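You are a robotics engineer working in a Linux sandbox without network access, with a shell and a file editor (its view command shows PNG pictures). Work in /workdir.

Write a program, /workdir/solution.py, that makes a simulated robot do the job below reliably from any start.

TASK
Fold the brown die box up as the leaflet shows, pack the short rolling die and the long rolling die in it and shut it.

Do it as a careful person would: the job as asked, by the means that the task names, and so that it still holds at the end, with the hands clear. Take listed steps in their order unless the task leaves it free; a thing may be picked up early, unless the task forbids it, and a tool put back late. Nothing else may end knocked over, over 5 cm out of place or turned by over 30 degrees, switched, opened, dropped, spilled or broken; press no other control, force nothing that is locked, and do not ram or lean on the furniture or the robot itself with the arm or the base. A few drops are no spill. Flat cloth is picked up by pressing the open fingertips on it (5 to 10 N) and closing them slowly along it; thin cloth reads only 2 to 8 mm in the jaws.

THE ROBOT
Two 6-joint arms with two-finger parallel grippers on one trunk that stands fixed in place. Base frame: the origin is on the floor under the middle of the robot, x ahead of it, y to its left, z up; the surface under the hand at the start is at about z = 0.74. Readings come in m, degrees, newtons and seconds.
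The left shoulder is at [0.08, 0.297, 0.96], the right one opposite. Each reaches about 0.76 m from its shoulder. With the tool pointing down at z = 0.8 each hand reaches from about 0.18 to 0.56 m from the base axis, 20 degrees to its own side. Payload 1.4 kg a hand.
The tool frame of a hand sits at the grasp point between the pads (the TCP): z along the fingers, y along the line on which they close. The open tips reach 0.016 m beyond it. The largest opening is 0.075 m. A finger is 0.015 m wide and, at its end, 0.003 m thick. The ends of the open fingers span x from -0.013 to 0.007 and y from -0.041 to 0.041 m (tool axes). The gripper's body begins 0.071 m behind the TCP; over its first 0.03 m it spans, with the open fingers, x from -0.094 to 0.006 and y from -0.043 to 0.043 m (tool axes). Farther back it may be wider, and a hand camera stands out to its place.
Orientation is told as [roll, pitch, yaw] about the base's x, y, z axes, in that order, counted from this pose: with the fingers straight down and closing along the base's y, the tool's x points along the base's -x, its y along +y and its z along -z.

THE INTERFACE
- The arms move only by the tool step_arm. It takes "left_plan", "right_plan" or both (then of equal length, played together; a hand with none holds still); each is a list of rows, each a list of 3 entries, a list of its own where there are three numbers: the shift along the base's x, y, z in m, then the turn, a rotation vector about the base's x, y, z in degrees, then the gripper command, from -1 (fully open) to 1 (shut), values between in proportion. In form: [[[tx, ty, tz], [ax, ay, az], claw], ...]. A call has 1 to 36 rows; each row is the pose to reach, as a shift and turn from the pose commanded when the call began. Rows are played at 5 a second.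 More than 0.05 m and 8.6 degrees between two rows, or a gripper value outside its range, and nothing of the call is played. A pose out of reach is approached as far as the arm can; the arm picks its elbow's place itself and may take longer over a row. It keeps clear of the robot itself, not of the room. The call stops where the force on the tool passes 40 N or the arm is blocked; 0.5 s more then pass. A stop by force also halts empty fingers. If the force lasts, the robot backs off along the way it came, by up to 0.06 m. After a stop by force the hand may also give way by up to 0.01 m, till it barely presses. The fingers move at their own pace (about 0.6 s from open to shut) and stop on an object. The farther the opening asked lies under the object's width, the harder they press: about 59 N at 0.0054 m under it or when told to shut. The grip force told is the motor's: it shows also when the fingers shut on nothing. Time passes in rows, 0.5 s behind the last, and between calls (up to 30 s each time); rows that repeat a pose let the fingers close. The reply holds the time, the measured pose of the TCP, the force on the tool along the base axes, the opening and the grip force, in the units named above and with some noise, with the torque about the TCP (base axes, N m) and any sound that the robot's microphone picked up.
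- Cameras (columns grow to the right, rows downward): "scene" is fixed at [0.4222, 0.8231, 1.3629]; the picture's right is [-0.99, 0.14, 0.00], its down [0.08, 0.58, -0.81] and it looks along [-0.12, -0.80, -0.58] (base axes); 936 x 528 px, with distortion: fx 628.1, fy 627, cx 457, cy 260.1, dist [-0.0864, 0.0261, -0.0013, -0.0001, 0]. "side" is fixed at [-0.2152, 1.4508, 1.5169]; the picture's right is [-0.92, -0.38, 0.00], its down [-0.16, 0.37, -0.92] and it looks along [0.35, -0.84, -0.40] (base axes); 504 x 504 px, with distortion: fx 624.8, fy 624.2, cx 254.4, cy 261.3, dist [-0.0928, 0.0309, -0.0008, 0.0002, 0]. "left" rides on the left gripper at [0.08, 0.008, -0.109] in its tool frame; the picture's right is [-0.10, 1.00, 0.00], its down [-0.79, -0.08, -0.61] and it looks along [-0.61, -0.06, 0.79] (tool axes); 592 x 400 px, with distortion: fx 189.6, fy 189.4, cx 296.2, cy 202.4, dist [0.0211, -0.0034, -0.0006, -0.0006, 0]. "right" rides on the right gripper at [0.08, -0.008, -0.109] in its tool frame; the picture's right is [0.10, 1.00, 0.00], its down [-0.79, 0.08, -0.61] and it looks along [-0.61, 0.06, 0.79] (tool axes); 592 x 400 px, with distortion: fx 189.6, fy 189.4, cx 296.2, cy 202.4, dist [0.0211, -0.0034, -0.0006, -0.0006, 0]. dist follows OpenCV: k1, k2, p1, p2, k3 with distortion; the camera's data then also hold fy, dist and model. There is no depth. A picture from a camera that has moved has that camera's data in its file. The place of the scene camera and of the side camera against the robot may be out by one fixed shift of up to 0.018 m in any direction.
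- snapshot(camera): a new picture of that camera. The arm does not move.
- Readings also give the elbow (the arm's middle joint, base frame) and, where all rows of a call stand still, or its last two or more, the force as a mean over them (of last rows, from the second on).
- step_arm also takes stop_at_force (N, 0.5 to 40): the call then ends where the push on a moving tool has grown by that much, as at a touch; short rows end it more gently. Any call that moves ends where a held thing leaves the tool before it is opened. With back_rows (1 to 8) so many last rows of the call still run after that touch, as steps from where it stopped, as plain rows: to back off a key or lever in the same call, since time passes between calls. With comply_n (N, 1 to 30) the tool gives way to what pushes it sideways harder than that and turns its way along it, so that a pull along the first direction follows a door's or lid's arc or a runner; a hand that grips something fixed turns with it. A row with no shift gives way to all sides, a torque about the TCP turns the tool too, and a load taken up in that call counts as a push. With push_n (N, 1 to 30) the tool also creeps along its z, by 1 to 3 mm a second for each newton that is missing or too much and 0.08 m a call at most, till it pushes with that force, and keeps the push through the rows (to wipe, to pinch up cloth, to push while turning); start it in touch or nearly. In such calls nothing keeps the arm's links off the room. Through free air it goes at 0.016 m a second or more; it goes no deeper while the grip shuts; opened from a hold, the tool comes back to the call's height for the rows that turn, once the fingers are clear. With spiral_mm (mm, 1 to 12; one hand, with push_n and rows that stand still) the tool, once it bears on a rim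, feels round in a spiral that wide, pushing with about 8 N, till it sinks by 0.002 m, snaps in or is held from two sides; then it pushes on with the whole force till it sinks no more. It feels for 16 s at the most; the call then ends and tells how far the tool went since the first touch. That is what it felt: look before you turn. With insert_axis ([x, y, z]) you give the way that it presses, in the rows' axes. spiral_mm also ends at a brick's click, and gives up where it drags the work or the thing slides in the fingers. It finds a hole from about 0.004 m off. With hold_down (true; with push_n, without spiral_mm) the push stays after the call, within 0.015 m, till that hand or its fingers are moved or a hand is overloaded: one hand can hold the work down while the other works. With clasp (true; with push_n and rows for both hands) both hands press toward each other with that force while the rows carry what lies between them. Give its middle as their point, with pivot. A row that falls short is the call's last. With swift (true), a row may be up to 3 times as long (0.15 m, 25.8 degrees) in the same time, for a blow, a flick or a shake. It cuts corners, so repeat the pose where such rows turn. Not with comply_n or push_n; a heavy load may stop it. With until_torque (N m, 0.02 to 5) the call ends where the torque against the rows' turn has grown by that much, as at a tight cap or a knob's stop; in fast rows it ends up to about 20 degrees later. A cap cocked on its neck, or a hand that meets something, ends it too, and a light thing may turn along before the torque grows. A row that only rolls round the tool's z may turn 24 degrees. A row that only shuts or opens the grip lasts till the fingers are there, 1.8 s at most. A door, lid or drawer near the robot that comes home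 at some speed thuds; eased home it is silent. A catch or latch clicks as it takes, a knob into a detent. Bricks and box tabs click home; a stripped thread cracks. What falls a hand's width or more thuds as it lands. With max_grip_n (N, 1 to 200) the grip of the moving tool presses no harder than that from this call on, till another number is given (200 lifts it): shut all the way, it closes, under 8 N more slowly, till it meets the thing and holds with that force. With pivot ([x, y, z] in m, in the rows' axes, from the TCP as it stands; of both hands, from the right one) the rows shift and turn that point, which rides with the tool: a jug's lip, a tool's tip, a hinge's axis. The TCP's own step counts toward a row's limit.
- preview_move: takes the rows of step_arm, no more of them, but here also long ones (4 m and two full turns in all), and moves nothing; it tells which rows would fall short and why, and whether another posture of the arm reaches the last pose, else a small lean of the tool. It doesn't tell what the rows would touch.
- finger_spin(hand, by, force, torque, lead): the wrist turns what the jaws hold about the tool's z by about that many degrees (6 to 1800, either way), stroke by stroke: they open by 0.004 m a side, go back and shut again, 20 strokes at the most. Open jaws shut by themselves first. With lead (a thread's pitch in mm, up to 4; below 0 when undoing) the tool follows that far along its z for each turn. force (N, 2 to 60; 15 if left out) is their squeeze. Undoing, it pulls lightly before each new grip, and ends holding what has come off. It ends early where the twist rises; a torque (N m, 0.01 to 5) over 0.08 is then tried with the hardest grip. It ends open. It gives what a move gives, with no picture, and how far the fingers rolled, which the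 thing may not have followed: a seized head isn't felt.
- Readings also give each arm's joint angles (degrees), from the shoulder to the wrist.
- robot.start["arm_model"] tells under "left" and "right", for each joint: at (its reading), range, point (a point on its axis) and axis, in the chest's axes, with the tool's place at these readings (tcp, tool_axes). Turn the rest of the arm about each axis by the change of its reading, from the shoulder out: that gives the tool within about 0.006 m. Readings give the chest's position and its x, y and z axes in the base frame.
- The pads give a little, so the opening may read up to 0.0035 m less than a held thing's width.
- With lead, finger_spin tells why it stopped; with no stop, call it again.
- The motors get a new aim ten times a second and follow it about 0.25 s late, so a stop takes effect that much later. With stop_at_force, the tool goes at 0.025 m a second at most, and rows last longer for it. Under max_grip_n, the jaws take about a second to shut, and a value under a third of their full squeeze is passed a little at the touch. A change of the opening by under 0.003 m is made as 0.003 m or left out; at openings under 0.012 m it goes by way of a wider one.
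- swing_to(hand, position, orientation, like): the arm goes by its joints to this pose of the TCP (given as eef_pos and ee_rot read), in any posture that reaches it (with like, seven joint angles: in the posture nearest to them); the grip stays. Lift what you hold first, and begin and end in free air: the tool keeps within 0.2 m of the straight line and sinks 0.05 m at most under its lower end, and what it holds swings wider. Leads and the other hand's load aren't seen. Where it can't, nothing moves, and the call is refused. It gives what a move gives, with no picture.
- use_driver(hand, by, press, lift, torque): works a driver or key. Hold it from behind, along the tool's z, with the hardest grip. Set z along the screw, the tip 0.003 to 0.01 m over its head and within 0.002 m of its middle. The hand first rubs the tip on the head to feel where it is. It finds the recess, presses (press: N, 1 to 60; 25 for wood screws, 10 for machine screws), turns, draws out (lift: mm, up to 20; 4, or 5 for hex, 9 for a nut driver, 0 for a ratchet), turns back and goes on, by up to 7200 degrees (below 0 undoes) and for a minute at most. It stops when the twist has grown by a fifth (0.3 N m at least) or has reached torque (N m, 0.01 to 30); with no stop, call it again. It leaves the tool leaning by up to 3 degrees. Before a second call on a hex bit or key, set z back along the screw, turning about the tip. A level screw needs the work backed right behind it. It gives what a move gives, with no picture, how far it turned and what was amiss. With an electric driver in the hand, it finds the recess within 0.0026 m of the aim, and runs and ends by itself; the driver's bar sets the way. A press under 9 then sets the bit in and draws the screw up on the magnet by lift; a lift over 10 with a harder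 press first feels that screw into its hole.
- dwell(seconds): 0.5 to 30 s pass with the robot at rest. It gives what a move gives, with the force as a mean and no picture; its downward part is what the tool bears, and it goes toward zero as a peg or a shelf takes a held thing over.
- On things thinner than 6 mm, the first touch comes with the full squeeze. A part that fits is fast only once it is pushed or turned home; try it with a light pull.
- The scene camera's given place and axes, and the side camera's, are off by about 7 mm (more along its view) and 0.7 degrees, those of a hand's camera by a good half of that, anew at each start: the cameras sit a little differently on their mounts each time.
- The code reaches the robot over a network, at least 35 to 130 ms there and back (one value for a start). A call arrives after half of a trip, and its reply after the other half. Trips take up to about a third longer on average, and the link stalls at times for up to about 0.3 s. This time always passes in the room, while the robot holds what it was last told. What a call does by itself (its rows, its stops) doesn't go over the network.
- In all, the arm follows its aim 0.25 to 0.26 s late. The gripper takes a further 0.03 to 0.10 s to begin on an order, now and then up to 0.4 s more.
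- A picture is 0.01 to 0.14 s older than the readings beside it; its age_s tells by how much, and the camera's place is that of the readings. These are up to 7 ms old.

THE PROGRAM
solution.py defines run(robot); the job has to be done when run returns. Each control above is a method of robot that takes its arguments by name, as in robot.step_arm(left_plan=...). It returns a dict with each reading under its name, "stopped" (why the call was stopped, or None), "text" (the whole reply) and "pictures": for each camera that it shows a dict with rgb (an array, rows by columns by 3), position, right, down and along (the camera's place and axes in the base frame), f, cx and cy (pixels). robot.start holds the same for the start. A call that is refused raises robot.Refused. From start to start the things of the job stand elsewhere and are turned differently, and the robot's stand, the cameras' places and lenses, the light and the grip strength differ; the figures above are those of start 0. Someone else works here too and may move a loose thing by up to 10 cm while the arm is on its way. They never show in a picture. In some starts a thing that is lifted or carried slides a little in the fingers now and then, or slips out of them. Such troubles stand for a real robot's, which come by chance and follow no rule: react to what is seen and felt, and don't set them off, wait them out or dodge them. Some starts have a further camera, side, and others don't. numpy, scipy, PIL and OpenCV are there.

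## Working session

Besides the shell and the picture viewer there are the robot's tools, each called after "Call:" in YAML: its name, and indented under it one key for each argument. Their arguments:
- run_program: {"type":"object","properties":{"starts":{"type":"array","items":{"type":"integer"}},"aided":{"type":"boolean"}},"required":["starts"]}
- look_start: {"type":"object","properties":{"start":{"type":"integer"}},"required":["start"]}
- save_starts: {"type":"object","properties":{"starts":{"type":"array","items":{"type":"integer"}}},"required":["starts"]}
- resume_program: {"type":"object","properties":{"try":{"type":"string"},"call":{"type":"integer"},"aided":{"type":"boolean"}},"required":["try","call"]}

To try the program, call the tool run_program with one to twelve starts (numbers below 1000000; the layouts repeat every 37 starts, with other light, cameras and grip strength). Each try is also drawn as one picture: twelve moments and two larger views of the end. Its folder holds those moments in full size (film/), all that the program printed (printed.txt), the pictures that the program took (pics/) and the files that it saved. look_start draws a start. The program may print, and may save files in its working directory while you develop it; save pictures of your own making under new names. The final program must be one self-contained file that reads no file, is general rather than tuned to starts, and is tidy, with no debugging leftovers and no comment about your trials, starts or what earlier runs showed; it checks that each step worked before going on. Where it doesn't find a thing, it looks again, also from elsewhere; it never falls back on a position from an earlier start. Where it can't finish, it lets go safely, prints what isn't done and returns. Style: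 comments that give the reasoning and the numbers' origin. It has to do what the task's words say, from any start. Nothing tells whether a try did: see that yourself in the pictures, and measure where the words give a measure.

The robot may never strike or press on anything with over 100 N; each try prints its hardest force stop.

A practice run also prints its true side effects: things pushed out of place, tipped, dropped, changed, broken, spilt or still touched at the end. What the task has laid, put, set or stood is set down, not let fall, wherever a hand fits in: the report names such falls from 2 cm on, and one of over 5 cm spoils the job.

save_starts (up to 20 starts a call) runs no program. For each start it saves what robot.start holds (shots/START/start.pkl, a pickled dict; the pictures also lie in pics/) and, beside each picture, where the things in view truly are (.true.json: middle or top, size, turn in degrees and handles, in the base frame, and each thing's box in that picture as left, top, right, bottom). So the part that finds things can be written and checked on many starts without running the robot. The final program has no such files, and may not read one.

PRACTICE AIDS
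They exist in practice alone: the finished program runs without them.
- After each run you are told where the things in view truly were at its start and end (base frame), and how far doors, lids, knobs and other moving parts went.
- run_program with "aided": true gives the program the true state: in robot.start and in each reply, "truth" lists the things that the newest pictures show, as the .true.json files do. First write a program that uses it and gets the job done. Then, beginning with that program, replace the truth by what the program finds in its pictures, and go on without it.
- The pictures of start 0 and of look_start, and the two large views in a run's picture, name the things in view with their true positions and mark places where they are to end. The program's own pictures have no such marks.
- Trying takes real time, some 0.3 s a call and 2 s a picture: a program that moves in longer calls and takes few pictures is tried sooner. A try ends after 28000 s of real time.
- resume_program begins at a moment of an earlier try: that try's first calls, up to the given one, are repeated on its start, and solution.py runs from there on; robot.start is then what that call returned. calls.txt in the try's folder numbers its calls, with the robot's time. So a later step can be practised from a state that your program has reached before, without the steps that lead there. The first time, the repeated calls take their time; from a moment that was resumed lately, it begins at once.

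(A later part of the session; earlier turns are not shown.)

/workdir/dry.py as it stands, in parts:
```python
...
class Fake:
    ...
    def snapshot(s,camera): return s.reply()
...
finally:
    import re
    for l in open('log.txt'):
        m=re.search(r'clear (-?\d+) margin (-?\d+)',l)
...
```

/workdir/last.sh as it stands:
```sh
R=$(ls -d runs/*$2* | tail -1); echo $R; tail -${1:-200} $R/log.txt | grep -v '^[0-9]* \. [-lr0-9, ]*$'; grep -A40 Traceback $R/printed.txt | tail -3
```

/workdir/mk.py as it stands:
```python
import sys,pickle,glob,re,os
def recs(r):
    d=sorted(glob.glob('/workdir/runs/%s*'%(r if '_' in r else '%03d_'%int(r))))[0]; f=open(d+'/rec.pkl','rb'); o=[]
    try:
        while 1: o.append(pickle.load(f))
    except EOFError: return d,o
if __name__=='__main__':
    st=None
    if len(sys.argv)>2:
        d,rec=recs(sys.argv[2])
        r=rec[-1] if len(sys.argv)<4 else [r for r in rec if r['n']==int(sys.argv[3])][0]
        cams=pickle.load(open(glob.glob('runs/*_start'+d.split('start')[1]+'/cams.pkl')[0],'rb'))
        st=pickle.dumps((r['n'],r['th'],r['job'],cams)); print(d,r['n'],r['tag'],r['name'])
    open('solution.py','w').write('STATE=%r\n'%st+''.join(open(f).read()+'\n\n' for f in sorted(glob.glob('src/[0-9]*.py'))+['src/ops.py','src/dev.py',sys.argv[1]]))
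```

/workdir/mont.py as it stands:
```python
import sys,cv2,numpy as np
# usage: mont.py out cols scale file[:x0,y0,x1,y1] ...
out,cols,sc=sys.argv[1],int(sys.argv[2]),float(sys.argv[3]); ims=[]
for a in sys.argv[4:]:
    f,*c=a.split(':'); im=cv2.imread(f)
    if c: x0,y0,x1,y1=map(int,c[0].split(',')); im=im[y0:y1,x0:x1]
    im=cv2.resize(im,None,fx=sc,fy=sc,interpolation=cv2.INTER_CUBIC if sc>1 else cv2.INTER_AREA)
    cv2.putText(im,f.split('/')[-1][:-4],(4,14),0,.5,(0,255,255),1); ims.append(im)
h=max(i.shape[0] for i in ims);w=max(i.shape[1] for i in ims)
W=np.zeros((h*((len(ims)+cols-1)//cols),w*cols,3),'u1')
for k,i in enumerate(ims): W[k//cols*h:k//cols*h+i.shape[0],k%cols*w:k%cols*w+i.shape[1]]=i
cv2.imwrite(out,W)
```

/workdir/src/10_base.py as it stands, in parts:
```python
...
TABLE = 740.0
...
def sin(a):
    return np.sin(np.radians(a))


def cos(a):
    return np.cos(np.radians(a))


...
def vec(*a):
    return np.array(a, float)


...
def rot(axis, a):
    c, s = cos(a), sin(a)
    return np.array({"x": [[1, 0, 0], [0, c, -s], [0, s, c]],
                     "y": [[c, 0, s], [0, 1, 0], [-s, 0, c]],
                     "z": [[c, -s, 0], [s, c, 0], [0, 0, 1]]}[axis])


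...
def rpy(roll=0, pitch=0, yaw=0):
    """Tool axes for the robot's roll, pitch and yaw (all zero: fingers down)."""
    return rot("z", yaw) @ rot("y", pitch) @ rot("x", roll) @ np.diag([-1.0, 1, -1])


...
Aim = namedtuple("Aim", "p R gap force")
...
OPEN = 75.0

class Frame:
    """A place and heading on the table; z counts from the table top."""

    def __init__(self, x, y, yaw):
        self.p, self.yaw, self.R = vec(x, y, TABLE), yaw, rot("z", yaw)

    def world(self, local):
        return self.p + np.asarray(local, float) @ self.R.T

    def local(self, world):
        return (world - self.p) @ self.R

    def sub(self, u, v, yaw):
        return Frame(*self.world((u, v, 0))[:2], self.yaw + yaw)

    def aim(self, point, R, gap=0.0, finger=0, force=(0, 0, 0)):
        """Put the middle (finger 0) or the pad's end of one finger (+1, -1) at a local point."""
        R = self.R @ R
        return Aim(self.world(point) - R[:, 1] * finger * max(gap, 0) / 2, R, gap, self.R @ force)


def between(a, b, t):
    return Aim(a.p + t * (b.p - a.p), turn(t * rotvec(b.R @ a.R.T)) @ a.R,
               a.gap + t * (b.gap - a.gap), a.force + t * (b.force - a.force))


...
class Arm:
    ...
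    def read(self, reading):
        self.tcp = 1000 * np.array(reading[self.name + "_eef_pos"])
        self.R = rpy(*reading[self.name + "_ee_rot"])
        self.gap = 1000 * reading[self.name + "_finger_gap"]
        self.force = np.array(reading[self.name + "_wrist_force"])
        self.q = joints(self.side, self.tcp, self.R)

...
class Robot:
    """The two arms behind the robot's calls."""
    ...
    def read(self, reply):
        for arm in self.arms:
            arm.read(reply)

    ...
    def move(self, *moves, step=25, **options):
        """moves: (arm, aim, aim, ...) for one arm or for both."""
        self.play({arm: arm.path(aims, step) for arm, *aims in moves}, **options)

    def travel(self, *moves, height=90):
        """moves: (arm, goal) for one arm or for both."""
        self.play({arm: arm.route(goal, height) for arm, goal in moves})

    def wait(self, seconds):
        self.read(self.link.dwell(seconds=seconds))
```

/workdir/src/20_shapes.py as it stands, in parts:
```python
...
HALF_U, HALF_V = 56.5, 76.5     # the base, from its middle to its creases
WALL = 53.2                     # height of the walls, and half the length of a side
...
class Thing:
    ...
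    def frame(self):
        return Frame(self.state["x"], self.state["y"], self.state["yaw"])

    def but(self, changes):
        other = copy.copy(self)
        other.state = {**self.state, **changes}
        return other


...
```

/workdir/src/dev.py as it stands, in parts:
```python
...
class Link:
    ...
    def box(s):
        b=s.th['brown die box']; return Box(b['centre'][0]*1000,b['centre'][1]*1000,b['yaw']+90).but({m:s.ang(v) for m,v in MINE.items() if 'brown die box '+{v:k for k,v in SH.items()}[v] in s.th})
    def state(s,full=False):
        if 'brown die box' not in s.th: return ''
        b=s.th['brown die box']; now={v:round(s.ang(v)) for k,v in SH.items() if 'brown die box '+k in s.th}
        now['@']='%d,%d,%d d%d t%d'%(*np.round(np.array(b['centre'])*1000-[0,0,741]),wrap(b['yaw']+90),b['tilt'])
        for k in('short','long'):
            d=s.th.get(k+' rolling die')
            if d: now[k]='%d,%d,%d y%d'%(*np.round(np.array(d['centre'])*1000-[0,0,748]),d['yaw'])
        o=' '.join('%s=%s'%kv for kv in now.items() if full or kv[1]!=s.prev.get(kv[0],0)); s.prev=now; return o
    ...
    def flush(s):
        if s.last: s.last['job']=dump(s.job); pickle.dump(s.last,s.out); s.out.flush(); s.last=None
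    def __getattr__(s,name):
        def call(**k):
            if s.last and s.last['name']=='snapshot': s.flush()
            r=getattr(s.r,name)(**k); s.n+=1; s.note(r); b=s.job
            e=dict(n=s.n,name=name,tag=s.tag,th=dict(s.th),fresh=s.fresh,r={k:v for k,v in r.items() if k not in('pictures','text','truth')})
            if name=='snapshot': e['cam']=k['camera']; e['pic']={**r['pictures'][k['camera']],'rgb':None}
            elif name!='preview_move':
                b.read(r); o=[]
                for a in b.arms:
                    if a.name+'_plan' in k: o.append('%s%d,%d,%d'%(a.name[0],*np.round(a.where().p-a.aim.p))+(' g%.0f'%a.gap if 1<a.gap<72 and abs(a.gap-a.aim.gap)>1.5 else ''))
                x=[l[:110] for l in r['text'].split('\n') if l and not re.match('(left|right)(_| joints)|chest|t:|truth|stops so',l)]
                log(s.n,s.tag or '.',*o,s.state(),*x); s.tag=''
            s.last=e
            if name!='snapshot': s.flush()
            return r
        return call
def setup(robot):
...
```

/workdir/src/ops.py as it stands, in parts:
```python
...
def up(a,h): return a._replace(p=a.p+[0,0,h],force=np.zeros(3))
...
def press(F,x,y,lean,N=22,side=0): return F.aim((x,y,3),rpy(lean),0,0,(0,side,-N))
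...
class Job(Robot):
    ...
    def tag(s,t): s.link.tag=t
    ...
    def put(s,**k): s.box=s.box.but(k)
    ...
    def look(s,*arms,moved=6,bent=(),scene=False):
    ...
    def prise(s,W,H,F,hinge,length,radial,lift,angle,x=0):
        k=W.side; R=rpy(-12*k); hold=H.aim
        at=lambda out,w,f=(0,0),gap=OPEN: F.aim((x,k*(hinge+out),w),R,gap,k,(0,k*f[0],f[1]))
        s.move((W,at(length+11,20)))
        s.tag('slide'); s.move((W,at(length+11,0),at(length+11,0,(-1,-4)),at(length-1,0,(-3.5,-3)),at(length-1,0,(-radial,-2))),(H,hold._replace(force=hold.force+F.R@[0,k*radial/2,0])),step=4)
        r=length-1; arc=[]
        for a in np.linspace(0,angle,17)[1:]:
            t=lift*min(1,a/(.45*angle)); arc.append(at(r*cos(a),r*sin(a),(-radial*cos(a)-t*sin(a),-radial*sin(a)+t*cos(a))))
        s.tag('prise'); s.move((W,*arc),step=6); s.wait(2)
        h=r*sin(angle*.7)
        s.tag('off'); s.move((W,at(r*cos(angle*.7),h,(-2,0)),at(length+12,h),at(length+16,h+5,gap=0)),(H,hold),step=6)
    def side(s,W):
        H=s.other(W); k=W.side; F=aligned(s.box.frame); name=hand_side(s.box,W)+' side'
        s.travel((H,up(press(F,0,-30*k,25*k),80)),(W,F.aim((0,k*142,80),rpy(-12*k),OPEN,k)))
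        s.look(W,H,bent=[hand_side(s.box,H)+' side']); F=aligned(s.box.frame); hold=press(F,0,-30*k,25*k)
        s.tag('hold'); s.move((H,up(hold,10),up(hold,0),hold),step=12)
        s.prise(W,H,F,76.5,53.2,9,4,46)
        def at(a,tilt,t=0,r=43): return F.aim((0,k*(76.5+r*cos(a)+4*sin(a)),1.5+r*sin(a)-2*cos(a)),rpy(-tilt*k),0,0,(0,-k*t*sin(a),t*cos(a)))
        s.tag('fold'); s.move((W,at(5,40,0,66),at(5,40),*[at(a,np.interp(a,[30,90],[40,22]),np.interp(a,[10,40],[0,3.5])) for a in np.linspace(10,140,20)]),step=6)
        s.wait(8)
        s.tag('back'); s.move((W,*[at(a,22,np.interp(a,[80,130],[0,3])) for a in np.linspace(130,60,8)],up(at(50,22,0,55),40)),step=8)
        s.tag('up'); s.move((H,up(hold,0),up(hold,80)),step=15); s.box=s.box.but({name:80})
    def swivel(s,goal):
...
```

Call:
run_program:
  starts: [22,26]
  aided: true

```text
start 22: the program ran to its end; ended at 224 s after 78 calls; force stops 0; side effects: none; picture: runs/021_start22/film.png
truly, at the start (base frame, m): brown die box middle [0.362, -0.063, 0.741], turned -86.0 degrees; short rolling die middle [0.464, 0.232, 0.748], turned -105.0 degrees; brown die box inside top [0.364, -0.063, 0.743], turned -86.0 degrees; long rolling die middle [0.285, -0.327, 0.748], turned -23.0 degrees; brown die box left side middle [0.355, 0.04, 0.741], turned to -0.0 degrees (shut 90.0, open 0.0); brown die box left front ear middle [0.272, 0.033, 0.741], turned to -0.0 degrees (shut 90.0, open 0.0); brown die box left back ear middle [0.437, 0.046, 0.741], turned to 0.0 degrees (shut 90.0, open 0.0); brown die box front wall middle [0.279, -0.07, 0.741], turned to -0.0 degrees (shut 90.0, open 0.0); brown die box right front ear middle [0.288, -0.172, 0.741], turned to -0.0 degrees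 (shut 90.0, open 0.0); brown die box right side middle [0.37, -0.166, 0.741], turned to -0.0 degrees (shut 90.0, open 0.0); brown die box wall top middle [0.25, -0.072, 0.741], turned to -0.0 degrees (shut 90.0, open 0.0); brown die box back wall middle [0.446, -0.057, 0.741], turned to -0.0 degrees (shut 90.0, open 0.0); brown die box left lid wing middle [0.519, 0.039, 0.741], turned to 0.0 degrees (shut 90.0, open 0.0); brown die box inner wall middle [0.22, -0.074, 0.741], turned to -0.0 degrees (shut 90.0, open 0.0); brown die box right back ear middle [0.453, -0.16, 0.741], turned to 0.0 degrees (shut 90.0, open 0.0); brown die box lid middle [0.523, -0.051, 0.741], turned to -0.0 degrees (shut 90.0, open 0.0)
truly, at the end (base frame, m): brown die box middle [0.389, -0.005, 0.742], turned 1.0 degrees; short rolling die middle [0.347, 0.418, 0.748], turned -179.0 degrees; brown die box inside top [0.389, -0.003, 0.743], turned 1.0 degrees; long rolling die middle [0.344, -0.415, 0.748], turned 0.0 degrees; brown die box right side middle [0.47, -0.004, 0.768], turned to 81.1 degrees (shut 90.0, open 0.0); brown die box right front ear middle [0.472, -0.086, 0.768], turned to -0.7 degrees (shut 90.0, open 0.0); brown die box right back ear middle [0.469, 0.079, 0.768], turned to -0.7 degrees (shut 90.0, open 0.0); brown die box front wall middle [0.391, -0.088, 0.742], turned to 0.1 degrees (shut 90.0, open 0.0); brown die box back wall middle [0.388, 0.078, 0.742], turned to -0.0 degrees (shut 90.0, open 0.0); brown die box wall top middle [0.391, -0.118, 0.742], turned to 0.0 degrees (shut 90.0, open 0.0); brown die box left side middle [0.308, -0.007, 0.768], turned to 80.7 degrees (shut 90.0, open 0.0); brown die box inner wall middle [0.392, -0.148, 0.742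], turned to 0.0 degrees (shut 90.0, open 0.0); brown die box left front ear middle [0.31, -0.089, 0.768], turned to -0.9 degrees (shut 90.0, open 0.0); brown die box left back ear middle [0.306, 0.076, 0.768], turned to -0.9 degrees (shut 90.0, open 0.0); brown die box right lid wing middle [0.477, 0.16, 0.742], turned to 0.2 degrees (shut 90.0, open 0.0); brown die box lid middle [0.386, 0.156, 0.742], turned to -0.0 degrees (shut 90.0, open 0.0)
truly, parts that move: brown die box left side turns from 90 (shut) to 0 (open) degrees: -0 at the start, -0 to 137.5 on the way, 80.7 at the end; brown die box left front ear turns from 90 (shut) to 0 (open) degrees: -0 at the start, -5.8 to 0.2 on the way, -0.9 at the end; brown die box left back ear turns from 90 (shut) to 0 (open) degrees: 0 at the start, -5.8 to 0.2 on the way, -0.9 at the end; brown die box front wall turns from 90 (shut) to 0 (open) degrees: -0 at the start, -0 to 0.1 on the way, 0.1 at the end; brown die box right front ear turns from 90 (shut) to 0 (open) degrees: -0 at the start, -5.8 to 0.2 on the way, -0.7 at the end; brown die box right side turns from 90 (shut) to 0 (open) degrees: -0 at the start, -0 to 137.5 on the way, 81.1 at the end; brown die box wall top turns from 90 (shut) to 0 (open) degrees: -0 at the start, -0 to -0 on the way, 0 at the end; brown die box back wall turns from 90 (shut) to 0 (open) degrees: -0 at the start, -0 to 0.1 on the way, -0 at the end

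start 26: the program ran to its end; ended at 222 s after 77 calls; force stops 0; side effects: none; picture: runs/021_start26/film.png
truly, at the start (base frame, m): brown die box middle [0.399, 0.059, 0.741], turned 106.0 degrees; short rolling die middle [0.455, 0.31, 0.748], turned -168.0 degrees; brown die box inside top [0.397, 0.059, 0.743], turned 106.0 degrees; long rolling die middle [0.297, -0.251, 0.748], turned 52.0 degrees; brown die box left back ear middle [0.347, -0.062, 0.741], turned to 0.0 degrees (shut 90.0, open 0.0); brown die box left lid wing middle [0.266, -0.073, 0.741], turned to 0.0 degrees (shut 90.0, open 0.0); brown die box left side middle [0.427, -0.04, 0.741], turned to -0.0 degrees (shut 90.0, open 0.0); brown die box back wall middle [0.319, 0.037, 0.741], turned to -0.0 degrees (shut 90.0, open 0.0); brown die box lid middle [0.244, 0.016, 0.741], turned to -0.0 degrees (shut 90.0, open 0.0); brown die box lid flap middle [0.173, -0.004, 0.741], turned to -0.0 degrees (shut 90.0, open 0.0); brown die box left front ear middle [0.506, -0.018, 0.741], turned to -0.0 degrees (shut 90.0, open 0.0); brown die box right lid wing middle [0.217, 0.102, 0.741], turned to 0.0 degrees (shut 90.0, open 0.0); brown die box front wall middle [0.479, 0.081, 0.741], turned to -0.0 degrees (shut 90.0, open 0.0); brown die box right back ear middle [0.292, 0.136, 0.741], turned to 0.0 degrees (shut 90.0, open 0.0); brown die box wall top middle [0.508, 0.089, 0.741], turned to -0.0 degrees (shut 90.0, open 0.0); brown die box right side middle [0.371, 0.158, 0.741], turned to -0.0 degrees (shut 90.0, open 0.0)
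truly, at the end (base frame, m): brown die box middle [0.39, 0.001, 0.742], turned 0.0 degrees; short rolling die middle [0.341, 0.416, 0.748], turned 179.0 degrees; brown die box inside top [0.39, 0.002, 0.743], turned 0.0 degrees; long rolling die middle [0.338, -0.414, 0.748], turned 0.0 degrees; brown die box right side middle [0.47, 0.001, 0.768], turned to 81.2 degrees (shut 90.0, open 0.0); brown die box right back ear middle [0.471, 0.083, 0.768], turned to -0.7 degrees (shut 90.0, open 0.0); brown die box right front ear middle [0.47, -0.082, 0.768], turned to -0.7 degrees (shut 90.0, open 0.0); brown die box back wall middle [0.39, 0.084, 0.742], turned to -0.1 degrees (shut 90.0, open 0.0); brown die box front wall middle [0.39, -0.083, 0.742], turned to 0.7 degrees (shut 90.0, open 0.0); brown die box left side middle [0.309, 0.001, 0.768], turned to 80.4 degrees (shut 90.0, open 0.0); brown die box right lid wing middle [0.48, 0.165, 0.742], turned to 0.3 degrees (shut 90.0, open 0.0); brown die box wall top middle [0.389, -0.112, 0.742], turned to 0.0 degrees (shut 90.0, open 0.0); brown die box left back ear middle [0.308, 0.083, 0.768], turned to -1.0 degrees (shut 90.0, open 0.0); brown die box lid middle [0.39, 0.162, 0.742], turned to 0.1 degrees (shut 90.0, open 0.0); brown die box left front ear middle [0.308, -0.082, 0.768], turned to -0.9 degrees (shut 90.0, open 0.0); brown die box inner wall middle [0.389, -0.142, 0.742], turned to 0.0 degrees (shut 90.0, open 0.0)
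truly, parts that move: brown die box left back ear turns from 90 (shut) to 0 (open) degrees: 0 at the start, -4.7 to 0.1 on the way, -1 at the end; brown die box left lid wing turns from 90 (shut) to 0 (open) degrees: 0 at the start, 0 to 0 on the way, 0 at the end; brown die box left side turns from 90 (shut) to 0 (open) degrees: -0 at the start, -0 to 136.9 on the way, 80.4 at the end; brown die box back wall turns from 90 (shut) to 0 (open) degrees: -0 at the start, -0.1 to 0.1 on the way, -0.1 at the end; brown die box lid turns from 90 (shut) to 0 (open) degrees: -0 at the start, -0.1 to 0.1 on the way, 0.1 at the end; brown die box lid flap turns from 90 (shut) to 0 (open) degrees: -0 at the start, -0 to -0 on the way, -0 at the end; brown die box left front ear turns from 90 (shut) to 0 (open) degrees: -0 at the start, -4.8 to 0.1 on the way, -0.9 at the end; brown die box right lid wing turns from 90 (shut) to 0 (open) degrees: 0 at the start, 0 to 0.3 on the way, 0.3 at the end
```

```bash
cd /workdir; sh last.sh 200 start22; sh last.sh 200 start26
```

```text
runs/021_start22
1 . r-2,-2,1 @=362,-63,0 d4 t0 short=464,232,0 y-105 long=285,-327,0 y-23
   cal 0.8s  err x+5
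   [0.6, 0.3, 1.1, 1.6, -0.5, -1.8] [12.2, 2.4, 1.6] [-0.2, -0.1, -0.0] 3
   [-1.6, -0.2, 1.0, 2.0, 1.2, -0.8] [12.5, 2.9, 1.2] [-0.4, 0.1, 0.0] 3
18 . l-2,-2,-1 g28 short=465,232,0 y-104
19 . l-4,1,-4 g28 short=346,417,22 y-179
20 die l-3,4,0 short=347,418,0 y-179
23 . r-6,3,-2 g28 long=286,-325,0 y-22
24 . r-5,2,-7 g28 long=344,-414,20 y0
25 die r1,0,0 long=344,-415,0 y0
27 drag l-5,0,-43 r-1,-9,-41 @=388,26,0 d1 t0
28 . l-2,-1,1 r1,0,-1 @=388,27,1 d1 t0
   cal 1.5s  err x+3
   [0.4, -0.5, 1.3, 2.4, -0.8, -2.1] [16.0, 2.9, -2.9] [-0.3, -0.3, 0.0] 7
   [-1.0, -0.6, 1.8, 1.6, 1.0, -0.4] [15.0, 1.2, 0.7] [-0.5, 0.1, 0.0] 6
   look 335 0.92 err  l[1.2, 1.0, 0.4] r[-1.1, -1.1, -1.1]
51 hold r-3,3,4 @=388,27,0 d1 t0
53 slide l-4,3,-1 r-2,4,4 
54 prise l-3,3,0 Ls=47
56 off l-1,0,-1 r-3,4,4 Ls=23
57 fold l-4,1,2 Ls=137 Lf=-4 Lb=-4
58 . Ls=138 Lf=-6 Lb=-6
59 back l-2,0,0 Ls=81 Lf=-1 Lb=-1
60 up r-1,1,-1 @=388,27,1 d1 t0
   look 310 0.95 err x+2 Ls+2 l[0.6, -0.3, -0.7] r[-0.7, 0.3, -0.4]
64 hold l-3,-3,2 @=388,27,0 d1 t0
66 slide l-3,-3,2 r-2,-3,-1 
67 prise r-1,-5,-3 Rs=42
68 . Rs=43
69 off l-4,-3,2 r0,-1,-2 Rs=20
70 fold r1,1,3 Rs=137 Rf=-4 Rb=-4
71 . Rs=138 Rf=-6 Rb=-6
72 back r0,-1,-1 Rs=81 Rf=-1 Rb=-1
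73 up l0,1,1 
   look 309 0.98 err x+4 Rb+2 l[0.6, -0.3, -0.7] r[-0.4, 0.1, 0.3]
77 swivel r-2,1,-23 @=389,-5,1 d91 t0
runs/021_start26
1 . r-1,-2,1 @=399,59,0 d-164 t0 short=455,310,0 y-168 long=297,-251,0 y52
   cal 0.9s  err 
   [-0.0, -0.9, 0.1, 0.7, 2.2, 2.5] [2.5, -5.0, -6.0] [-0.0, 0.5, -0.0] 3
   [-0.5, 0.1, 0.8, 2.6, -1.0, -0.8] [14.2, 2.9, 0.4] [0.2, -0.3, 0.0] 3
18 . l-1,-2,-2 g28 short=456,306,0 y-169
19 . l-1,0,-4 g28 short=343,417,23 y179
20 die l0,0,1 short=341,416,0 y179
23 . r-4,2,-2 g28 long=294,-249,0 y53
24 . r-2,2,-7 g28 long=339,-414,21 y1
25 die r0,1,0 long=338,-414,0 y0
27 drag l-2,-3,1 r-2,2,-1 @=394,46,0 d-173 t0
   cal 1.1s  err y-2
   [-0.5, -1.1, 1.3, -0.3, 2.2, 2.2] [4.7, -3.3, -2.0] [-0.0, 0.6, -0.0] 7
   [-0.2, -0.4, 1.1, 2.8, -1.1, -0.5] [16.5, 1.8, -1.3] [0.1, -0.3, 0.0] 7
   look 316 0.97 err  l[0.8, 0.2, 0.0] r[-0.9, -0.3, -1.3]
50 hold r-1,3,3 
52 slide l-5,2,0 r-1,4,4 
53 prise l-5,3,0 Rs=45
54 . Rs=46
55 off l0,1,0 r-1,3,3 Rs=22 @=394,45,0 d-173 t0
56 fold l-2,0,2 Rs=137 Rf=-4 Rb=-4
57 . Rs=138 Rf=-6 Rb=-6
58 back l-1,1,1 Rs=81 Rf=-1 Rb=-1
59 up r-1,0,-1 
   look 284 1.00 err  l[0.3, -0.8, -1.8] r[-0.4, 0.8, -0.9]
63 hold l-1,-2,3 
65 slide l0,-3,3 r-3,-3,-1 
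66 prise r-2,-7,-5 Ls=39
67 . Ls=40 @=394,46,0 d-173 t0
68 off l-1,-3,3 r-1,0,-1 Ls=18
69 fold r-3,-1,2 Ls=136 Lf=-3 Lb=-3
70 . Ls=137 Lf=-5 Lb=-5
71 back r-1,0,-1 Ls=81 Lf=-1 Lb=-1
72 up l0,0,3 @=394,46,1 d-173 t0
   look 286 0.99 err  l[0.2, -0.5, 0.0] r[-0.4, 0.8, -0.9]
76 swivel l-2,-2,-12 Ls=80 F=1 @=390,1,1 d90 t0
```

```bash
cd /workdir; python3 - <<'E'
s=open('src/10_base.py').read()
a=s.index('class Frame:'); b=s.index('def between')
s=s[:a]+'''class Pose:
    """An origin and axes in the room."""

    def __init__(self, p, R):
        self.p, self.R = p, R

    def world(self, local):
        return self.p + np.asarray(local, float) @ self.R.T

    def local(self, world):
        return (world - self.p) @ self.R

    def at(self, point, R=np.eye(3)):
        return Pose(self.world(point), self.R @ R)

    def aim(self, point, R, gap=0.0, finger=0, force=(0, 0, 0)):
        """Put the middle (finger 0) or the pad's end of one finger (+1, -1) at a local point."""
        R = self.R @ R
        return Aim(self.world(point) - R[:, 1] * finger * max(gap, 0) / 2, R, gap, self.R @ force)


class Frame(Pose):
    """A place and heading on the table; z counts from the table top."""

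    def __init__(self, x, y, yaw):
        super().__init__(vec(x, y, TABLE), rot("z", yaw))
        self.yaw = yaw

    def sub(self, u, v, yaw):
        return Frame(*self.world((u, v, 0))[:2], self.yaw + yaw)


'''+s[b:]
open('src/10_base.py','w').write(s)
E
cat >> src/ops.py <<'E'
    def ear_frame(s,k,far):
        """origin at the foot of the ear's crease, z along it"""
        a=s.box.state['right side' if far>0 else 'left side']
        return s.box.frame.sub(0,0,-90).at((far*HALF_V,k*WALL,1.5),rot('y',far*(90-a)))
    def ear(s,W,far,end=152,hold=6):
        k=W.side; R=rpy(0,-40,-90*k); r=36; f=-k*far; E=s.ear_frame(k,far)
        def at(a,t=0,w=28):
            n=vec(far*cos(a),k*sin(a),0); e=vec(-far*sin(a),k*cos(a),0)
            p=r*e+1.5*n+[far*np.interp(a,[70,110],[6,0]),k*5.4,w]
            gap=np.interp(a,[95,125],[50,1.5-far*p[0]])
            return E.aim(p,R,gap,f,-t*n*[np.interp(a,[95,125],[1,0]),1,0])
        s.travel((W,at(-15,0,75)),height=75)
        s.tag('ear'); s.move((W,at(-15),*[at(a,np.interp(a,[0,20],[0,2])) for a in np.linspace(-10,end,20)]),step=6)
        s.wait(hold)
        s.tag('e-back'); s.move((W,*[at(a) for a in np.linspace(end-10,65,8)],at(60,0,75)),step=8)
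        s.box=s.box.but({'%s %s ear'%('right' if far>0 else 'left','front' if k<0 else 'back'):90})
    def front(s):
        W,H=s.right,s.left; F=s.box.frame.sub(0,0,-90); x=-15
        s.travel((W,F.aim((x,-177,60),rpy(12),OPEN,-1)),height=80)
        s.prise(W,H,F,HALF_U,109,5,2.2,28,x)
        def lift(a,t=0,r=97):
            gap=np.interp(a,[30,70],[0,50]); n=vec(0,sin(a),cos(a))
            return F.aim(vec(x,-HALF_U-r*cos(a),1.5+r*sin(a))-n*vec(0,4.5,2),rpy(np.interp(a,[20,80],[40,28])),gap,1,t*n)
        def roll(b,r=37):
            n=vec(0,cos(b),-sin(b)); p=vec(x,-HALF_U+6.8*sin(b/2)+r*sin(b),54.7+6.8*cos(b/2)+r*cos(b))-1.5*n-[0,np.interp(b,[60,120],[3,0]),0]
            tilt=np.interp(b,[100,170],[28,0]); gap=np.interp(b,[50,85],[50,(p[1]+58.5)/cos(tilt)])
            return F.aim(p,rpy(tilt),gap,1,(0,np.interp(b,[0,30,90,150,180],[3,5.5,3,3,0]),-5.5*sin(b)))
        s.tag('lift'); s.move((W,lift(3,0,125),lift(3),*[lift(a,np.interp(a,[8,25],[0,2.3])) for a in np.linspace(6,90,18)]),step=10)
        for b0 in(0,60,120): s.tag('roll'); s.move((W,*[roll(b) for b in np.linspace(b0,b0+60,9)]),step=6)
        s.tag('lock'); a=W.aim._replace(gap=0); s.move((W,a,a,a)); s.wait(2)
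        s.put(front=90,top=90,inner=90,**{'left side':90,'right side':90})
E
cat > src/e8.py <<'E'
def run(robot):
    L,j=setup(robot); W,H=j.right,j.left; F=j.box.frame.sub(0,0,-90)
    j.travel((W,F.aim((0,-90,120),rpy(0,-30,90),OPEN)),(H,up(press(F,-20,60,-25),110)))
    j.look(W,H,bent=['left side','right side']); F=j.box.frame.sub(0,0,-90); hold=press(F,-20,25,-25)
    j.move((H,up(hold,70))); j.tag('hold'); j.move((H,up(hold,10),up(hold,0),hold),step=12)
    j.ear(W,1); j.ear(W,-1)
    j.front(); L.snapshot(camera='scene'); L.snapshot(camera='right')
E
python3 mk.py src/e8.py 021_start22; python3 dry.py
```

```text
/workdir/runs/021_start22 78  step_armTraceback (most recent call last):
  File "/workdir/dry.py", line 46, in <module>
    try: G['run'](Fake())
         ~~~~~~~~^^^^^^^^
  File "solution.py", line 859, in run
    j.travel((W,F.aim((0,-90,120),rpy(0,-30,90),OPEN)),(H,up(press(F,-20,60,-25),110)))
    ~~~~~~~~^^^^^^^^^^^^^^^^^^^^^^^^^^^^^^^^^^^^^^^^^^^^^^^^^^^^^^^^^^^^^^^^^^^^^^^^^^^
  File "solution.py", line 293, in travel
    self.play({arm: arm.route(goal, height) for arm, goal in moves})
                    ~~~~~~~~~^^^^^^^^^^^^^^
  File "solution.py", line 239, in route
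    raise Trouble("the %s hand does not reach %s" % (self.name, goal.p.round()))
sol.Trouble: the left hand does not reach [452.  48. 853.]

During handling of the above exception, another exception occurred:

Traceback (most recent call last):
  File "/workdir/dry.py", line 52, in <module>
    print('last:',l.split()[:2],l.split()[-1])
                  ^
NameError: name 'l' is not defined
```

```bash
cd /workdir; python3 - <<'E'
s=open('src/dev.py').read()
s=s.replace("            if s.last and s.last['name']=='snapshot': s.flush()\n","            s.flush()\n").replace("            if name!='snapshot': s.flush()\n","")
s+='''_play=Robot.play
def play(s,rows,**k): s.link.flush(); _play(s,rows,**k)
Robot.play=play
def run(robot):
    L,j=setup(robot)
    try: go(L,j)
    finally: L.flush()
'''
open('src/dev.py','w').write(s)
s=open('dry.py').read(); s=s.replace("    import re\n","    import re; l='- -'\n"); open('dry.py','w').write(s)
E
sed -i 's/^def run(robot):/def go(L,j):/; s/L,j=setup(robot); W,H/j.put(x=390,y=0,yaw=90); W,H/' src/e8.py; python3 mk.py src/e8.py 021_start22; python3 dry.py
```

```text
/workdir/runs/021_start22 78  step_arm
last: ['101', '.'] .
```

```bash
cd /workdir; python3 dry.py v | tr '\n' ';'
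```

```text
79 . clear 94 margin 18 T3;80 . clear 66 margin 54 T4;81 hold clear 77 margin 62 T8;82 . clear 124 margin 29 T11;83 ear clear 67 margin 33 T17;85 e-back clear 81 margin 40 T27;86 . clear 107 margin 18 T31;87 ear clear 52 margin 16 T37;89 e-back clear 64 margin 27 T46;90 . clear 126 margin 30 T51;91 . clear 145 margin 54 T52;92 slide clear 92 margin 59 T55;93 prise clear 86 margin 54 T59;95 off clear 99 margin 55 T64;96 lift clear 107 margin 48 T70;97 roll clear 60 margin 59 T72;98 roll clear 46 margin 62 T74;99 roll clear 46 margin 45 T77;100 lock clear 72 margin 46 T78;last: ['101', '.'] .;
```

Call:
resume_program:
  try: "021_start22"
  call: 78
  aided: true

```text
start 22: the program ran to its end; ended at 310 s after 27 calls; force stops 0; side effects: die box is still touched; picture: runs/022_start22/film.png
truly, at the start (base frame, m): brown die box middle [0.362, -0.063, 0.741], turned -86.0 degrees; short rolling die middle [0.464, 0.232, 0.748], turned -105.0 degrees; brown die box inside top [0.364, -0.063, 0.743], turned -86.0 degrees; long rolling die middle [0.285, -0.327, 0.748], turned -23.0 degrees; brown die box left side middle [0.355, 0.04, 0.741], turned to -0.0 degrees (shut 90.0, open 0.0); brown die box left front ear middle [0.272, 0.033, 0.741], turned to -0.0 degrees (shut 90.0, open 0.0); brown die box left back ear middle [0.437, 0.046, 0.741], turned to 0.0 degrees (shut 90.0, open 0.0); brown die box front wall middle [0.279, -0.07, 0.741], turned to -0.0 degrees (shut 90.0, open 0.0); brown die box right front ear middle [0.288, -0.172, 0.741], turned to -0.0 degrees (shut 90.0, open 0.0); brown die box right side middle [0.37, -0.166, 0.741], turned to -0.0 degrees (shut 90.0, open 0.0); brown die box wall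 top middle [0.25, -0.072, 0.741], turned to -0.0 degrees (shut 90.0, open 0.0); brown die box back wall middle [0.446, -0.057, 0.741], turned to -0.0 degrees (shut 90.0, open 0.0); brown die box left lid wing middle [0.519, 0.039, 0.741], turned to 0.0 degrees (shut 90.0, open 0.0); brown die box inner wall middle [0.22, -0.074, 0.741], turned to -0.0 degrees (shut 90.0, open 0.0); brown die box right back ear middle [0.453, -0.16, 0.741], turned to 0.0 degrees (shut 90.0, open 0.0); brown die box lid middle [0.523, -0.051, 0.741], turned to -0.0 degrees (shut 90.0, open 0.0)
truly, at the end (base frame, m): brown die box middle [0.389, -0.005, 0.741], turned 1.0 degrees; short rolling die middle [0.347, 0.418, 0.748], turned -179.0 degrees; brown die box inside top [0.389, -0.003, 0.743], turned 1.0 degrees; long rolling die middle [0.344, -0.415, 0.748], turned 0.0 degrees; brown die box left front ear middle [0.336, -0.065, 0.774], turned to 78.4 degrees (shut 90.0, open 0.0); brown die box front wall middle [0.391, -0.088, 0.742], turned to -0.0 degrees (shut 90.0, open 0.0); brown die box back wall middle [0.388, 0.078, 0.741], turned to 0.2 degrees (shut 90.0, open 0.0); brown die box wall top middle [0.392, -0.118, 0.742], turned to -0.1 degrees (shut 90.0, open 0.0); brown die box left side middle [0.307, -0.007, 0.767], turned to 76.8 degrees (shut 90.0, open 0.0); brown die box right front ear middle [0.444, -0.058, 0.773], turned to 87.8 degrees (shut 90.0, open 0.0); brown die box left back ear middle [0.305, 0.076, 0.767], turned to -0.8 degrees (shut 90.0, open 0.0); brown die box inner wall middle [0.392, -0.148, 0.742], turned to 0.0 degrees (shut 90.0, open 0.0); brown die box right side middle [0.471, -0.003, 0.768], turned to 78.5 degrees (shut 90.0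, open 0.0); brown die box right back ear middle [0.47, 0.079, 0.767], turned to -0.7 degrees (shut 90.0, open 0.0); brown die box lid middle [0.386, 0.156, 0.742], turned to -0.1 degrees (shut 90.0, open 0.0); brown die box left lid wing middle [0.295, 0.157, 0.742], turned to 0.1 degrees (shut 90.0, open 0.0)
truly, parts that move: brown die box left side turns from 90 (shut) to 0 (open) degrees: -0 at the start, -0 to 137.5 on the way, 76.8 at the end; brown die box left front ear turns from 90 (shut) to 0 (open) degrees: -0 at the start, -5.8 to 148.7 on the way, 78.4 at the end; brown die box left back ear turns from 90 (shut) to 0 (open) degrees: 0 at the start, -5.8 to 0.2 on the way, -0.8 at the end; brown die box front wall turns from 90 (shut) to 0 (open) degrees: -0 at the start, -0 to 14.9 on the way, -0 at the end; brown die box right front ear turns from 90 (shut) to 0 (open) degrees: -0 at the start, -5.8 to 149.4 on the way, 87.8 at the end; brown die box right side turns from 90 (shut) to 0 (open) degrees: -0 at the start, -0 to 137.5 on the way, 78.5 at the end; brown die box wall top turns from 90 (shut) to 0 (open) degrees: -0 at the start, -0.1 to 14 on the way, -0.1 at the end; brown die box back wall turns from 90 (shut) to 0 (open) degrees: -0 at the start, -0 to 0.2 on the way, 0.2 at the end
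```

```bash
cd /workdir; sh last.sh
```

```text
runs/022_start22
79 . l-1,-1,-1 r0,-1,0 Ls=81 Rs=81 Lf=-1 Rf=-1 Lb=-1 Rb=-1 @=389,-5,1 d91 t0 short=347,418,0 y-179 long=344,-415,0 y0
   look 373 0.93 err x+2 Rb+2 l[0.6, -1.9, 2.0] r[-0.6, 2.1, 1.3]
83 hold l-3,-4,5 @=389,-5,0 d91 t0
85 ear r1,-1,1 Rs=80 Rf=149
87 e-back r-1,-1,-1 Rs=79 Rf=88
89 ear r-2,-3,-3 Lf=148
90 . Ls=82 Lf=149
91 e-back r-1,-1,2 Ls=78 Lf=87
94 slide l-3,-5,6 r-2,-3,1 
95 prise r-1,-1,1 F=15 T=14 I=13
97 off l-4,-5,6 r0,0,0 F=1 T=0 I=0
98 lift r3,12,4 F=0
99 roll r1,11,-6 
100 roll r4,8,-7 Ls=77 Lf=90
101 roll r3,0,-1 Rs=78 Lf=78
102 lock r3,0,-1 
```

```bash
cd /workdir; head -3 runs/022_start22/calls.txt; sed -n '88,94p' runs/022_start22/calls.txt; tail -2 runs/022_start22/calls.txt
python3 - <<'E'
s=open('src/ops.py').read()
s=s.replace("""            t=lift*min(1,a/(.45*angle)); arc.append(at(r*cos(a),r*sin(a),(-radial*cos(a)-t*sin(a),-radial*sin(a)+t*cos(a))))""",
"""            t=lift*min(1,a*r/1000); n=radial*np.interp(a,[25,60],[1,.2]); q=r-(r>60)*min(4,a/6); arc.append(at(q*cos(a),q*sin(a),(-n*cos(a)-t*sin(a),-n*sin(a)+t*cos(a))))""")
s=s.replace("s.prise(W,H,F,HALF_U,109,5,2.2,28,x)","s.prise(W,H,F,HALF_U,109,5,2.2,65,x)").replace("s.move((W,*arc),step=6); s.wait(2)","s.move((W,*arc),step=8); s.wait(3)")
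s=s.replace("lift(3,0,125),lift(3),*[lift(a,np.interp(a,[8,25],[0,2.3])) for a in np.linspace(6,90,18)]","lift(6,0,125),lift(6),*[lift(a,np.interp(a,[12,30],[0,2.3])) for a in np.linspace(10,90,17)]")
open('src/ops.py','w').write(s)
E
cat > src/e9.py <<'E'
def go(L,j):
    j.front(); L.snapshot(camera='scene'); L.snapshot(camera='right')
E
python3 mk.py src/e9.py 022_start22 91; python3 dry.py
```

```text
1 2.9 s step_arm
2 5.1 s step_arm
3 5.2 s snapshot
88 256.7 s step_arm
89 263.0 s step_arm
90 269.6 s dwell
91 273.1 s step_arm
92 277.3 s step_arm
93 278.3 s step_arm
94 281.4 s step_arm
104 309.6 s snapshot
105 309.7 s snapshot
/workdir/runs/022_start22 91 e-back step_arm
last: ['103', '.'] .
```

Call:
resume_program:
  try: "022_start22"
  call: 91
  aided: true

```text
start 22: the program ran to its end; ended at 317 s after 14 calls; force stops 0; side effects: die box is still touched; die box roll is still touched; die box inner is still touched; picture: runs/023_start22/film.png
truly, at the start (base frame, m): brown die box middle [0.362, -0.063, 0.741], turned -86.0 degrees; short rolling die middle [0.464, 0.232, 0.748], turned -105.0 degrees; brown die box inside top [0.364, -0.063, 0.743], turned -86.0 degrees; long rolling die middle [0.285, -0.327, 0.748], turned -23.0 degrees; brown die box left side middle [0.355, 0.04, 0.741], turned to -0.0 degrees (shut 90.0, open 0.0); brown die box left front ear middle [0.272, 0.033, 0.741], turned to -0.0 degrees (shut 90.0, open 0.0); brown die box left back ear middle [0.437, 0.046, 0.741], turned to 0.0 degrees (shut 90.0, open 0.0); brown die box front wall middle [0.279, -0.07, 0.741], turned to -0.0 degrees (shut 90.0, open 0.0); brown die box right front ear middle [0.288, -0.172, 0.741], turned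 to -0.0 degrees (shut 90.0, open 0.0); brown die box right side middle [0.37, -0.166, 0.741], turned to -0.0 degrees (shut 90.0, open 0.0); brown die box wall top middle [0.25, -0.072, 0.741], turned to -0.0 degrees (shut 90.0, open 0.0); brown die box back wall middle [0.446, -0.057, 0.741], turned to -0.0 degrees (shut 90.0, open 0.0); brown die box left lid wing middle [0.519, 0.039, 0.741], turned to 0.0 degrees (shut 90.0, open 0.0); brown die box inner wall middle [0.22, -0.074, 0.741], turned to -0.0 degrees (shut 90.0, open 0.0); brown die box right back ear middle [0.453, -0.16, 0.741], turned to 0.0 degrees (shut 90.0, open 0.0); brown die box lid middle [0.523, -0.051, 0.741], turned to -0.0 degrees (shut 90.0, open 0.0)
truly, at the end (base frame, m): brown die box middle [0.39, -0.005, 0.741], turned 1.0 degrees; short rolling die middle [0.347, 0.418, 0.748], turned -179.0 degrees; brown die box inside top [0.39, -0.003, 0.743], turned 1.0 degrees; long rolling die middle [0.344, -0.415, 0.748], turned 0.0 degrees; brown die box wall top middle [0.391, -0.06, 0.798], turned to -1.0 degrees (shut 90.0, open 0.0); brown die box inner wall middle [0.39, -0.036, 0.792], turned to 110.5 degrees (shut 90.0, open 0.0); brown die box front wall middle [0.391, -0.061, 0.768], turned to 91.2 degrees (shut 90.0, open 0.0); brown die box left front ear middle [0.341, -0.054, 0.77], turned to 100.6 degrees (shut 90.0, open 0.0); brown die box back wall middle [0.388, 0.078, 0.742], turned to 0.7 degrees (shut 90.0, open 0.0); brown die box left side middle [0.311, -0.007, 0.768], turned to 85.1 degrees (shut 90.0, open 0.0); brown die box left back ear middle [0.309, 0.076, 0.768], turned to -0.8 degrees (shut 90.0, open 0.0); brown die box right front ear middle [0.441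, -0.052, 0.77], turned to 100.8 degrees (shut 90.0, open 0.0); brown die box right side middle [0.468, -0.003, 0.768], turned to 85.2 degrees (shut 90.0, open 0.0); brown die box right back ear middle [0.467, 0.079, 0.768], turned to -0.7 degrees (shut 90.0, open 0.0); brown die box lid middle [0.386, 0.156, 0.743], turned to -0.1 degrees (shut 90.0, open 0.0); brown die box left lid wing middle [0.295, 0.157, 0.743], turned to 0.1 degrees (shut 90.0, open 0.0)
truly, parts that move: brown die box left side turns from 90 (shut) to 0 (open) degrees: -0 at the start, -0 to 85.1 on the way, 85.1 at the end; brown die box left front ear turns from 90 (shut) to 0 (open) degrees: -0 at the start, -0.9 to 148.7 on the way, 100.6 at the end; brown die box left back ear turns from 90 (shut) to 0 (open) degrees: 0 at the start, -0.9 to 0 on the way, -0.8 at the end; brown die box front wall turns from 90 (shut) to 0 (open) degrees: -0 at the start, -0 to 93.8 on the way, 91.2 at the end; brown die box right front ear turns from 90 (shut) to 0 (open) degrees: -0 at the start, -0.7 to 149.4 on the way, 100.8 at the end; brown die box right side turns from 90 (shut) to 0 (open) degrees: -0 at the start, -0 to 85.2 on the way, 85.2 at the end; brown die box wall top turns from 90 (shut) to 0 (open) degrees: -0 at the start, -1 to 44.8 on the way, -1 at the end; brown die box back wall turns from 90 (shut) to 0 (open) degrees: -0 at the start, -0 to 0.8 on the way, 0.7 at the end
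```

```bash
cd /workdir; sh last.sh
```

```text
runs/023_start22
92 . r1,-1,-2 Ls=78 Rs=79 Lf=87 Rf=88 Lb=-1 Rb=-1 @=389,-5,0 d91 t0 short=347,418,0 y-179 long=344,-415,0 y0
94 slide l-3,-5,6 r-2,-3,1 
95 prise r2,11,3 F=9 I=-1
97 off l-4,-5,6 r-2,0,0 
98 lift r1,5,1 Lf=88 F=86 T=9 I=6
99 roll r1,9,-1 Lf=108 Rf=109 F=94 T=45 I=13
100 roll r1,5,21 Ls=79 Lf=113 Rf=113 T=43 I=38
101 roll r2,15,38 g26 Ls=81 Rs=81 Lf=109 Rf=110 F=93 T=17 I=77 B=1 @=390,-5,0 d91 t0
102 lock r3,10,38 g19 Ls=84 Rs=84 Lf=103 Rf=103 F=92 T=0 I=104
103 . Ls=85 Rs=85 Lf=101 Rf=101 F=91 T=-1 I=110
```

```bash
cd /workdir; ls runs/023_start22/pics runs/023_start22/film; python3 mont.py v/z.png 2 2.4 $(ls runs/023_start22/pics/*scene.png | tail -1):330,170,670,400 $(ls runs/023_start22/pics/*right.png | tail -1):130,0,470,230
```

```text
runs/023_start22/film:
00_223s.png
01_236s.png
02_236s.png
03_249s.png
04_263s.png
05_277s.png
06_277s.png
07_294s.png
08_314s.png
09_317s.png
10_317s.png
11_317s.png

runs/023_start22/pics:
138_scene.json
138_scene.png
139_right.json
139_right.png
```

View /workdir/v/z.png

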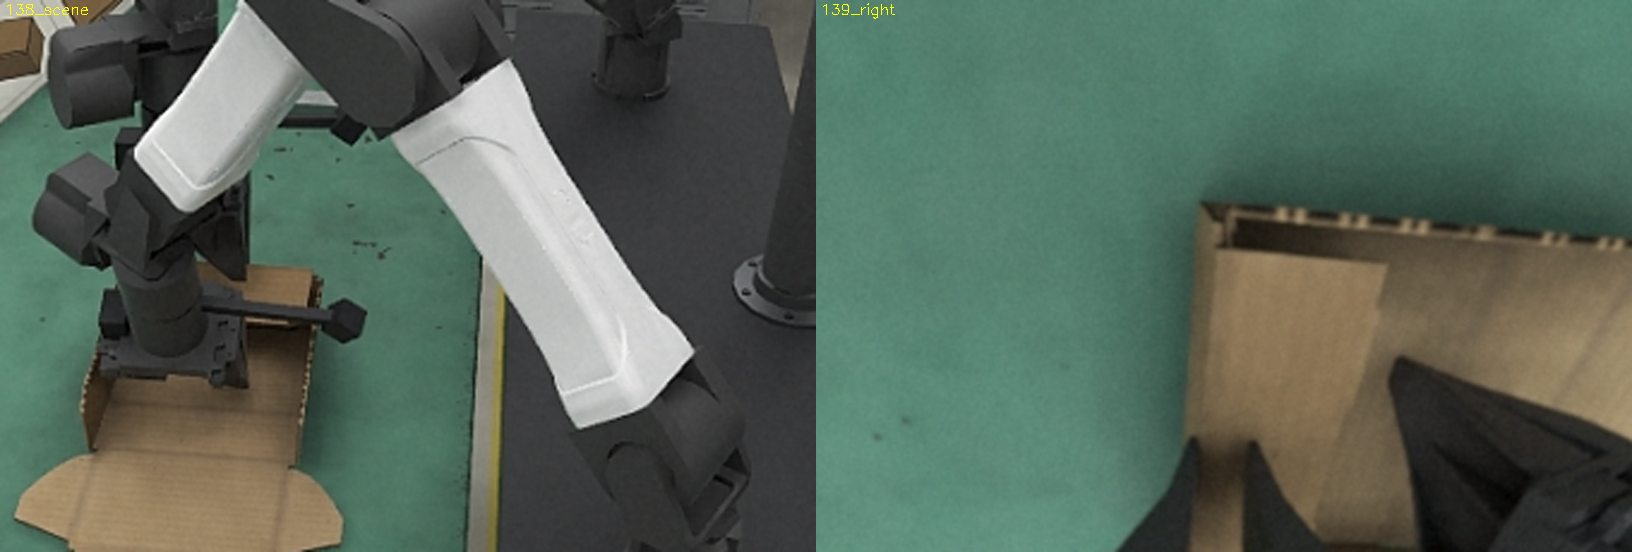

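```bash
cd /workdir
python3 - <<'E'
s=open('src/ops.py').read()
s=s.replace("n=radial*np.interp(a,[25,60],[1,.2])","n=radial*np.interp(a,[30,60],[1,.6])").replace("109,5,2.2,65,x)","109,5,2.2,40,x)")
s=s.replace("lift(6,0,125),lift(6),*[lift(a,np.interp(a,[12,30],[0,2.3])) for a in np.linspace(10,90,17)]","lift(2,0,125),lift(2),*[lift(a,np.interp(a,[8,25],[0,2.3])) for a in np.linspace(6,88,18)]")
s=s.replace("np.linspace(10,140,20)","np.linspace(10,157,22)").replace("np.interp(a,[80,130],[0,3])) for a in np.linspace(130,60,8)","np.interp(a,[90,140],[0,3])) for a in np.linspace(145,70,8)").replace("up(at(50,22,0,55),40)","up(at(60,22,0,55),40)").replace("but({name:80})","but({name:91})")
s=s.replace("s.travel((W,at(-15,0,75)),height=75)","s.travel((W,at(-22,0,75)),height=75)").replace("s.move((W,at(-15),*[at(a,np.interp(a,[0,20],[0,2])) for a in np.linspace(-10,end,20)])","s.move((W,at(-22),*[at(a,np.interp(a,[0,20],[0,2])) for a in np.linspace(-15,end,20)])")
open('src/ops.py','w').write(s)
E
cat > src/e9.py <<'E'
def go(L,j):
    j.side(j.left); j.side(j.right); j.swivel(Frame(390,0,90))
    W,H=j.right,j.left; F=j.box.frame.sub(0,0,-90)
    j.travel((W,F.aim((0,-90,120),rpy(0,-30,90),OPEN)),(H,up(press(F,-20,60,-25),110)))
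    j.look(W,H,bent=['left side','right side']); F=j.box.frame.sub(0,0,-90); hold=press(F,-20,25,-25)
    j.move((H,up(hold,70))); j.tag('hold'); j.move((H,up(hold,10),up(hold,0),hold),step=12)
    j.ear(W,1); j.ear(W,-1)
    j.front(); L.snapshot(camera='scene'); L.snapshot(camera='right')
E
grep -n '^4[5-9]\|^50' runs/021_start22/log.txt; sed -n '45,50p' runs/021_start22/calls.txt; python3 mk.py src/e9.py 021_start22 47; python3 dry.py
```

```text
34:45 . r2,-2,-1 
38:48 . l-3,-3,-7 r2,0,0 
45 119.8 s step_arm
46 119.9 s snapshot
47 120.1 s snapshot
48 124.7 s step_arm
49 124.8 s snapshot
50 125.0 s snapshot
/workdir/runs/021_start22 47  snapshot
62 slide clear 21 margin 55 T54
63 prise clear 16 margin 54 T58
last: ['95', '.'] .
```

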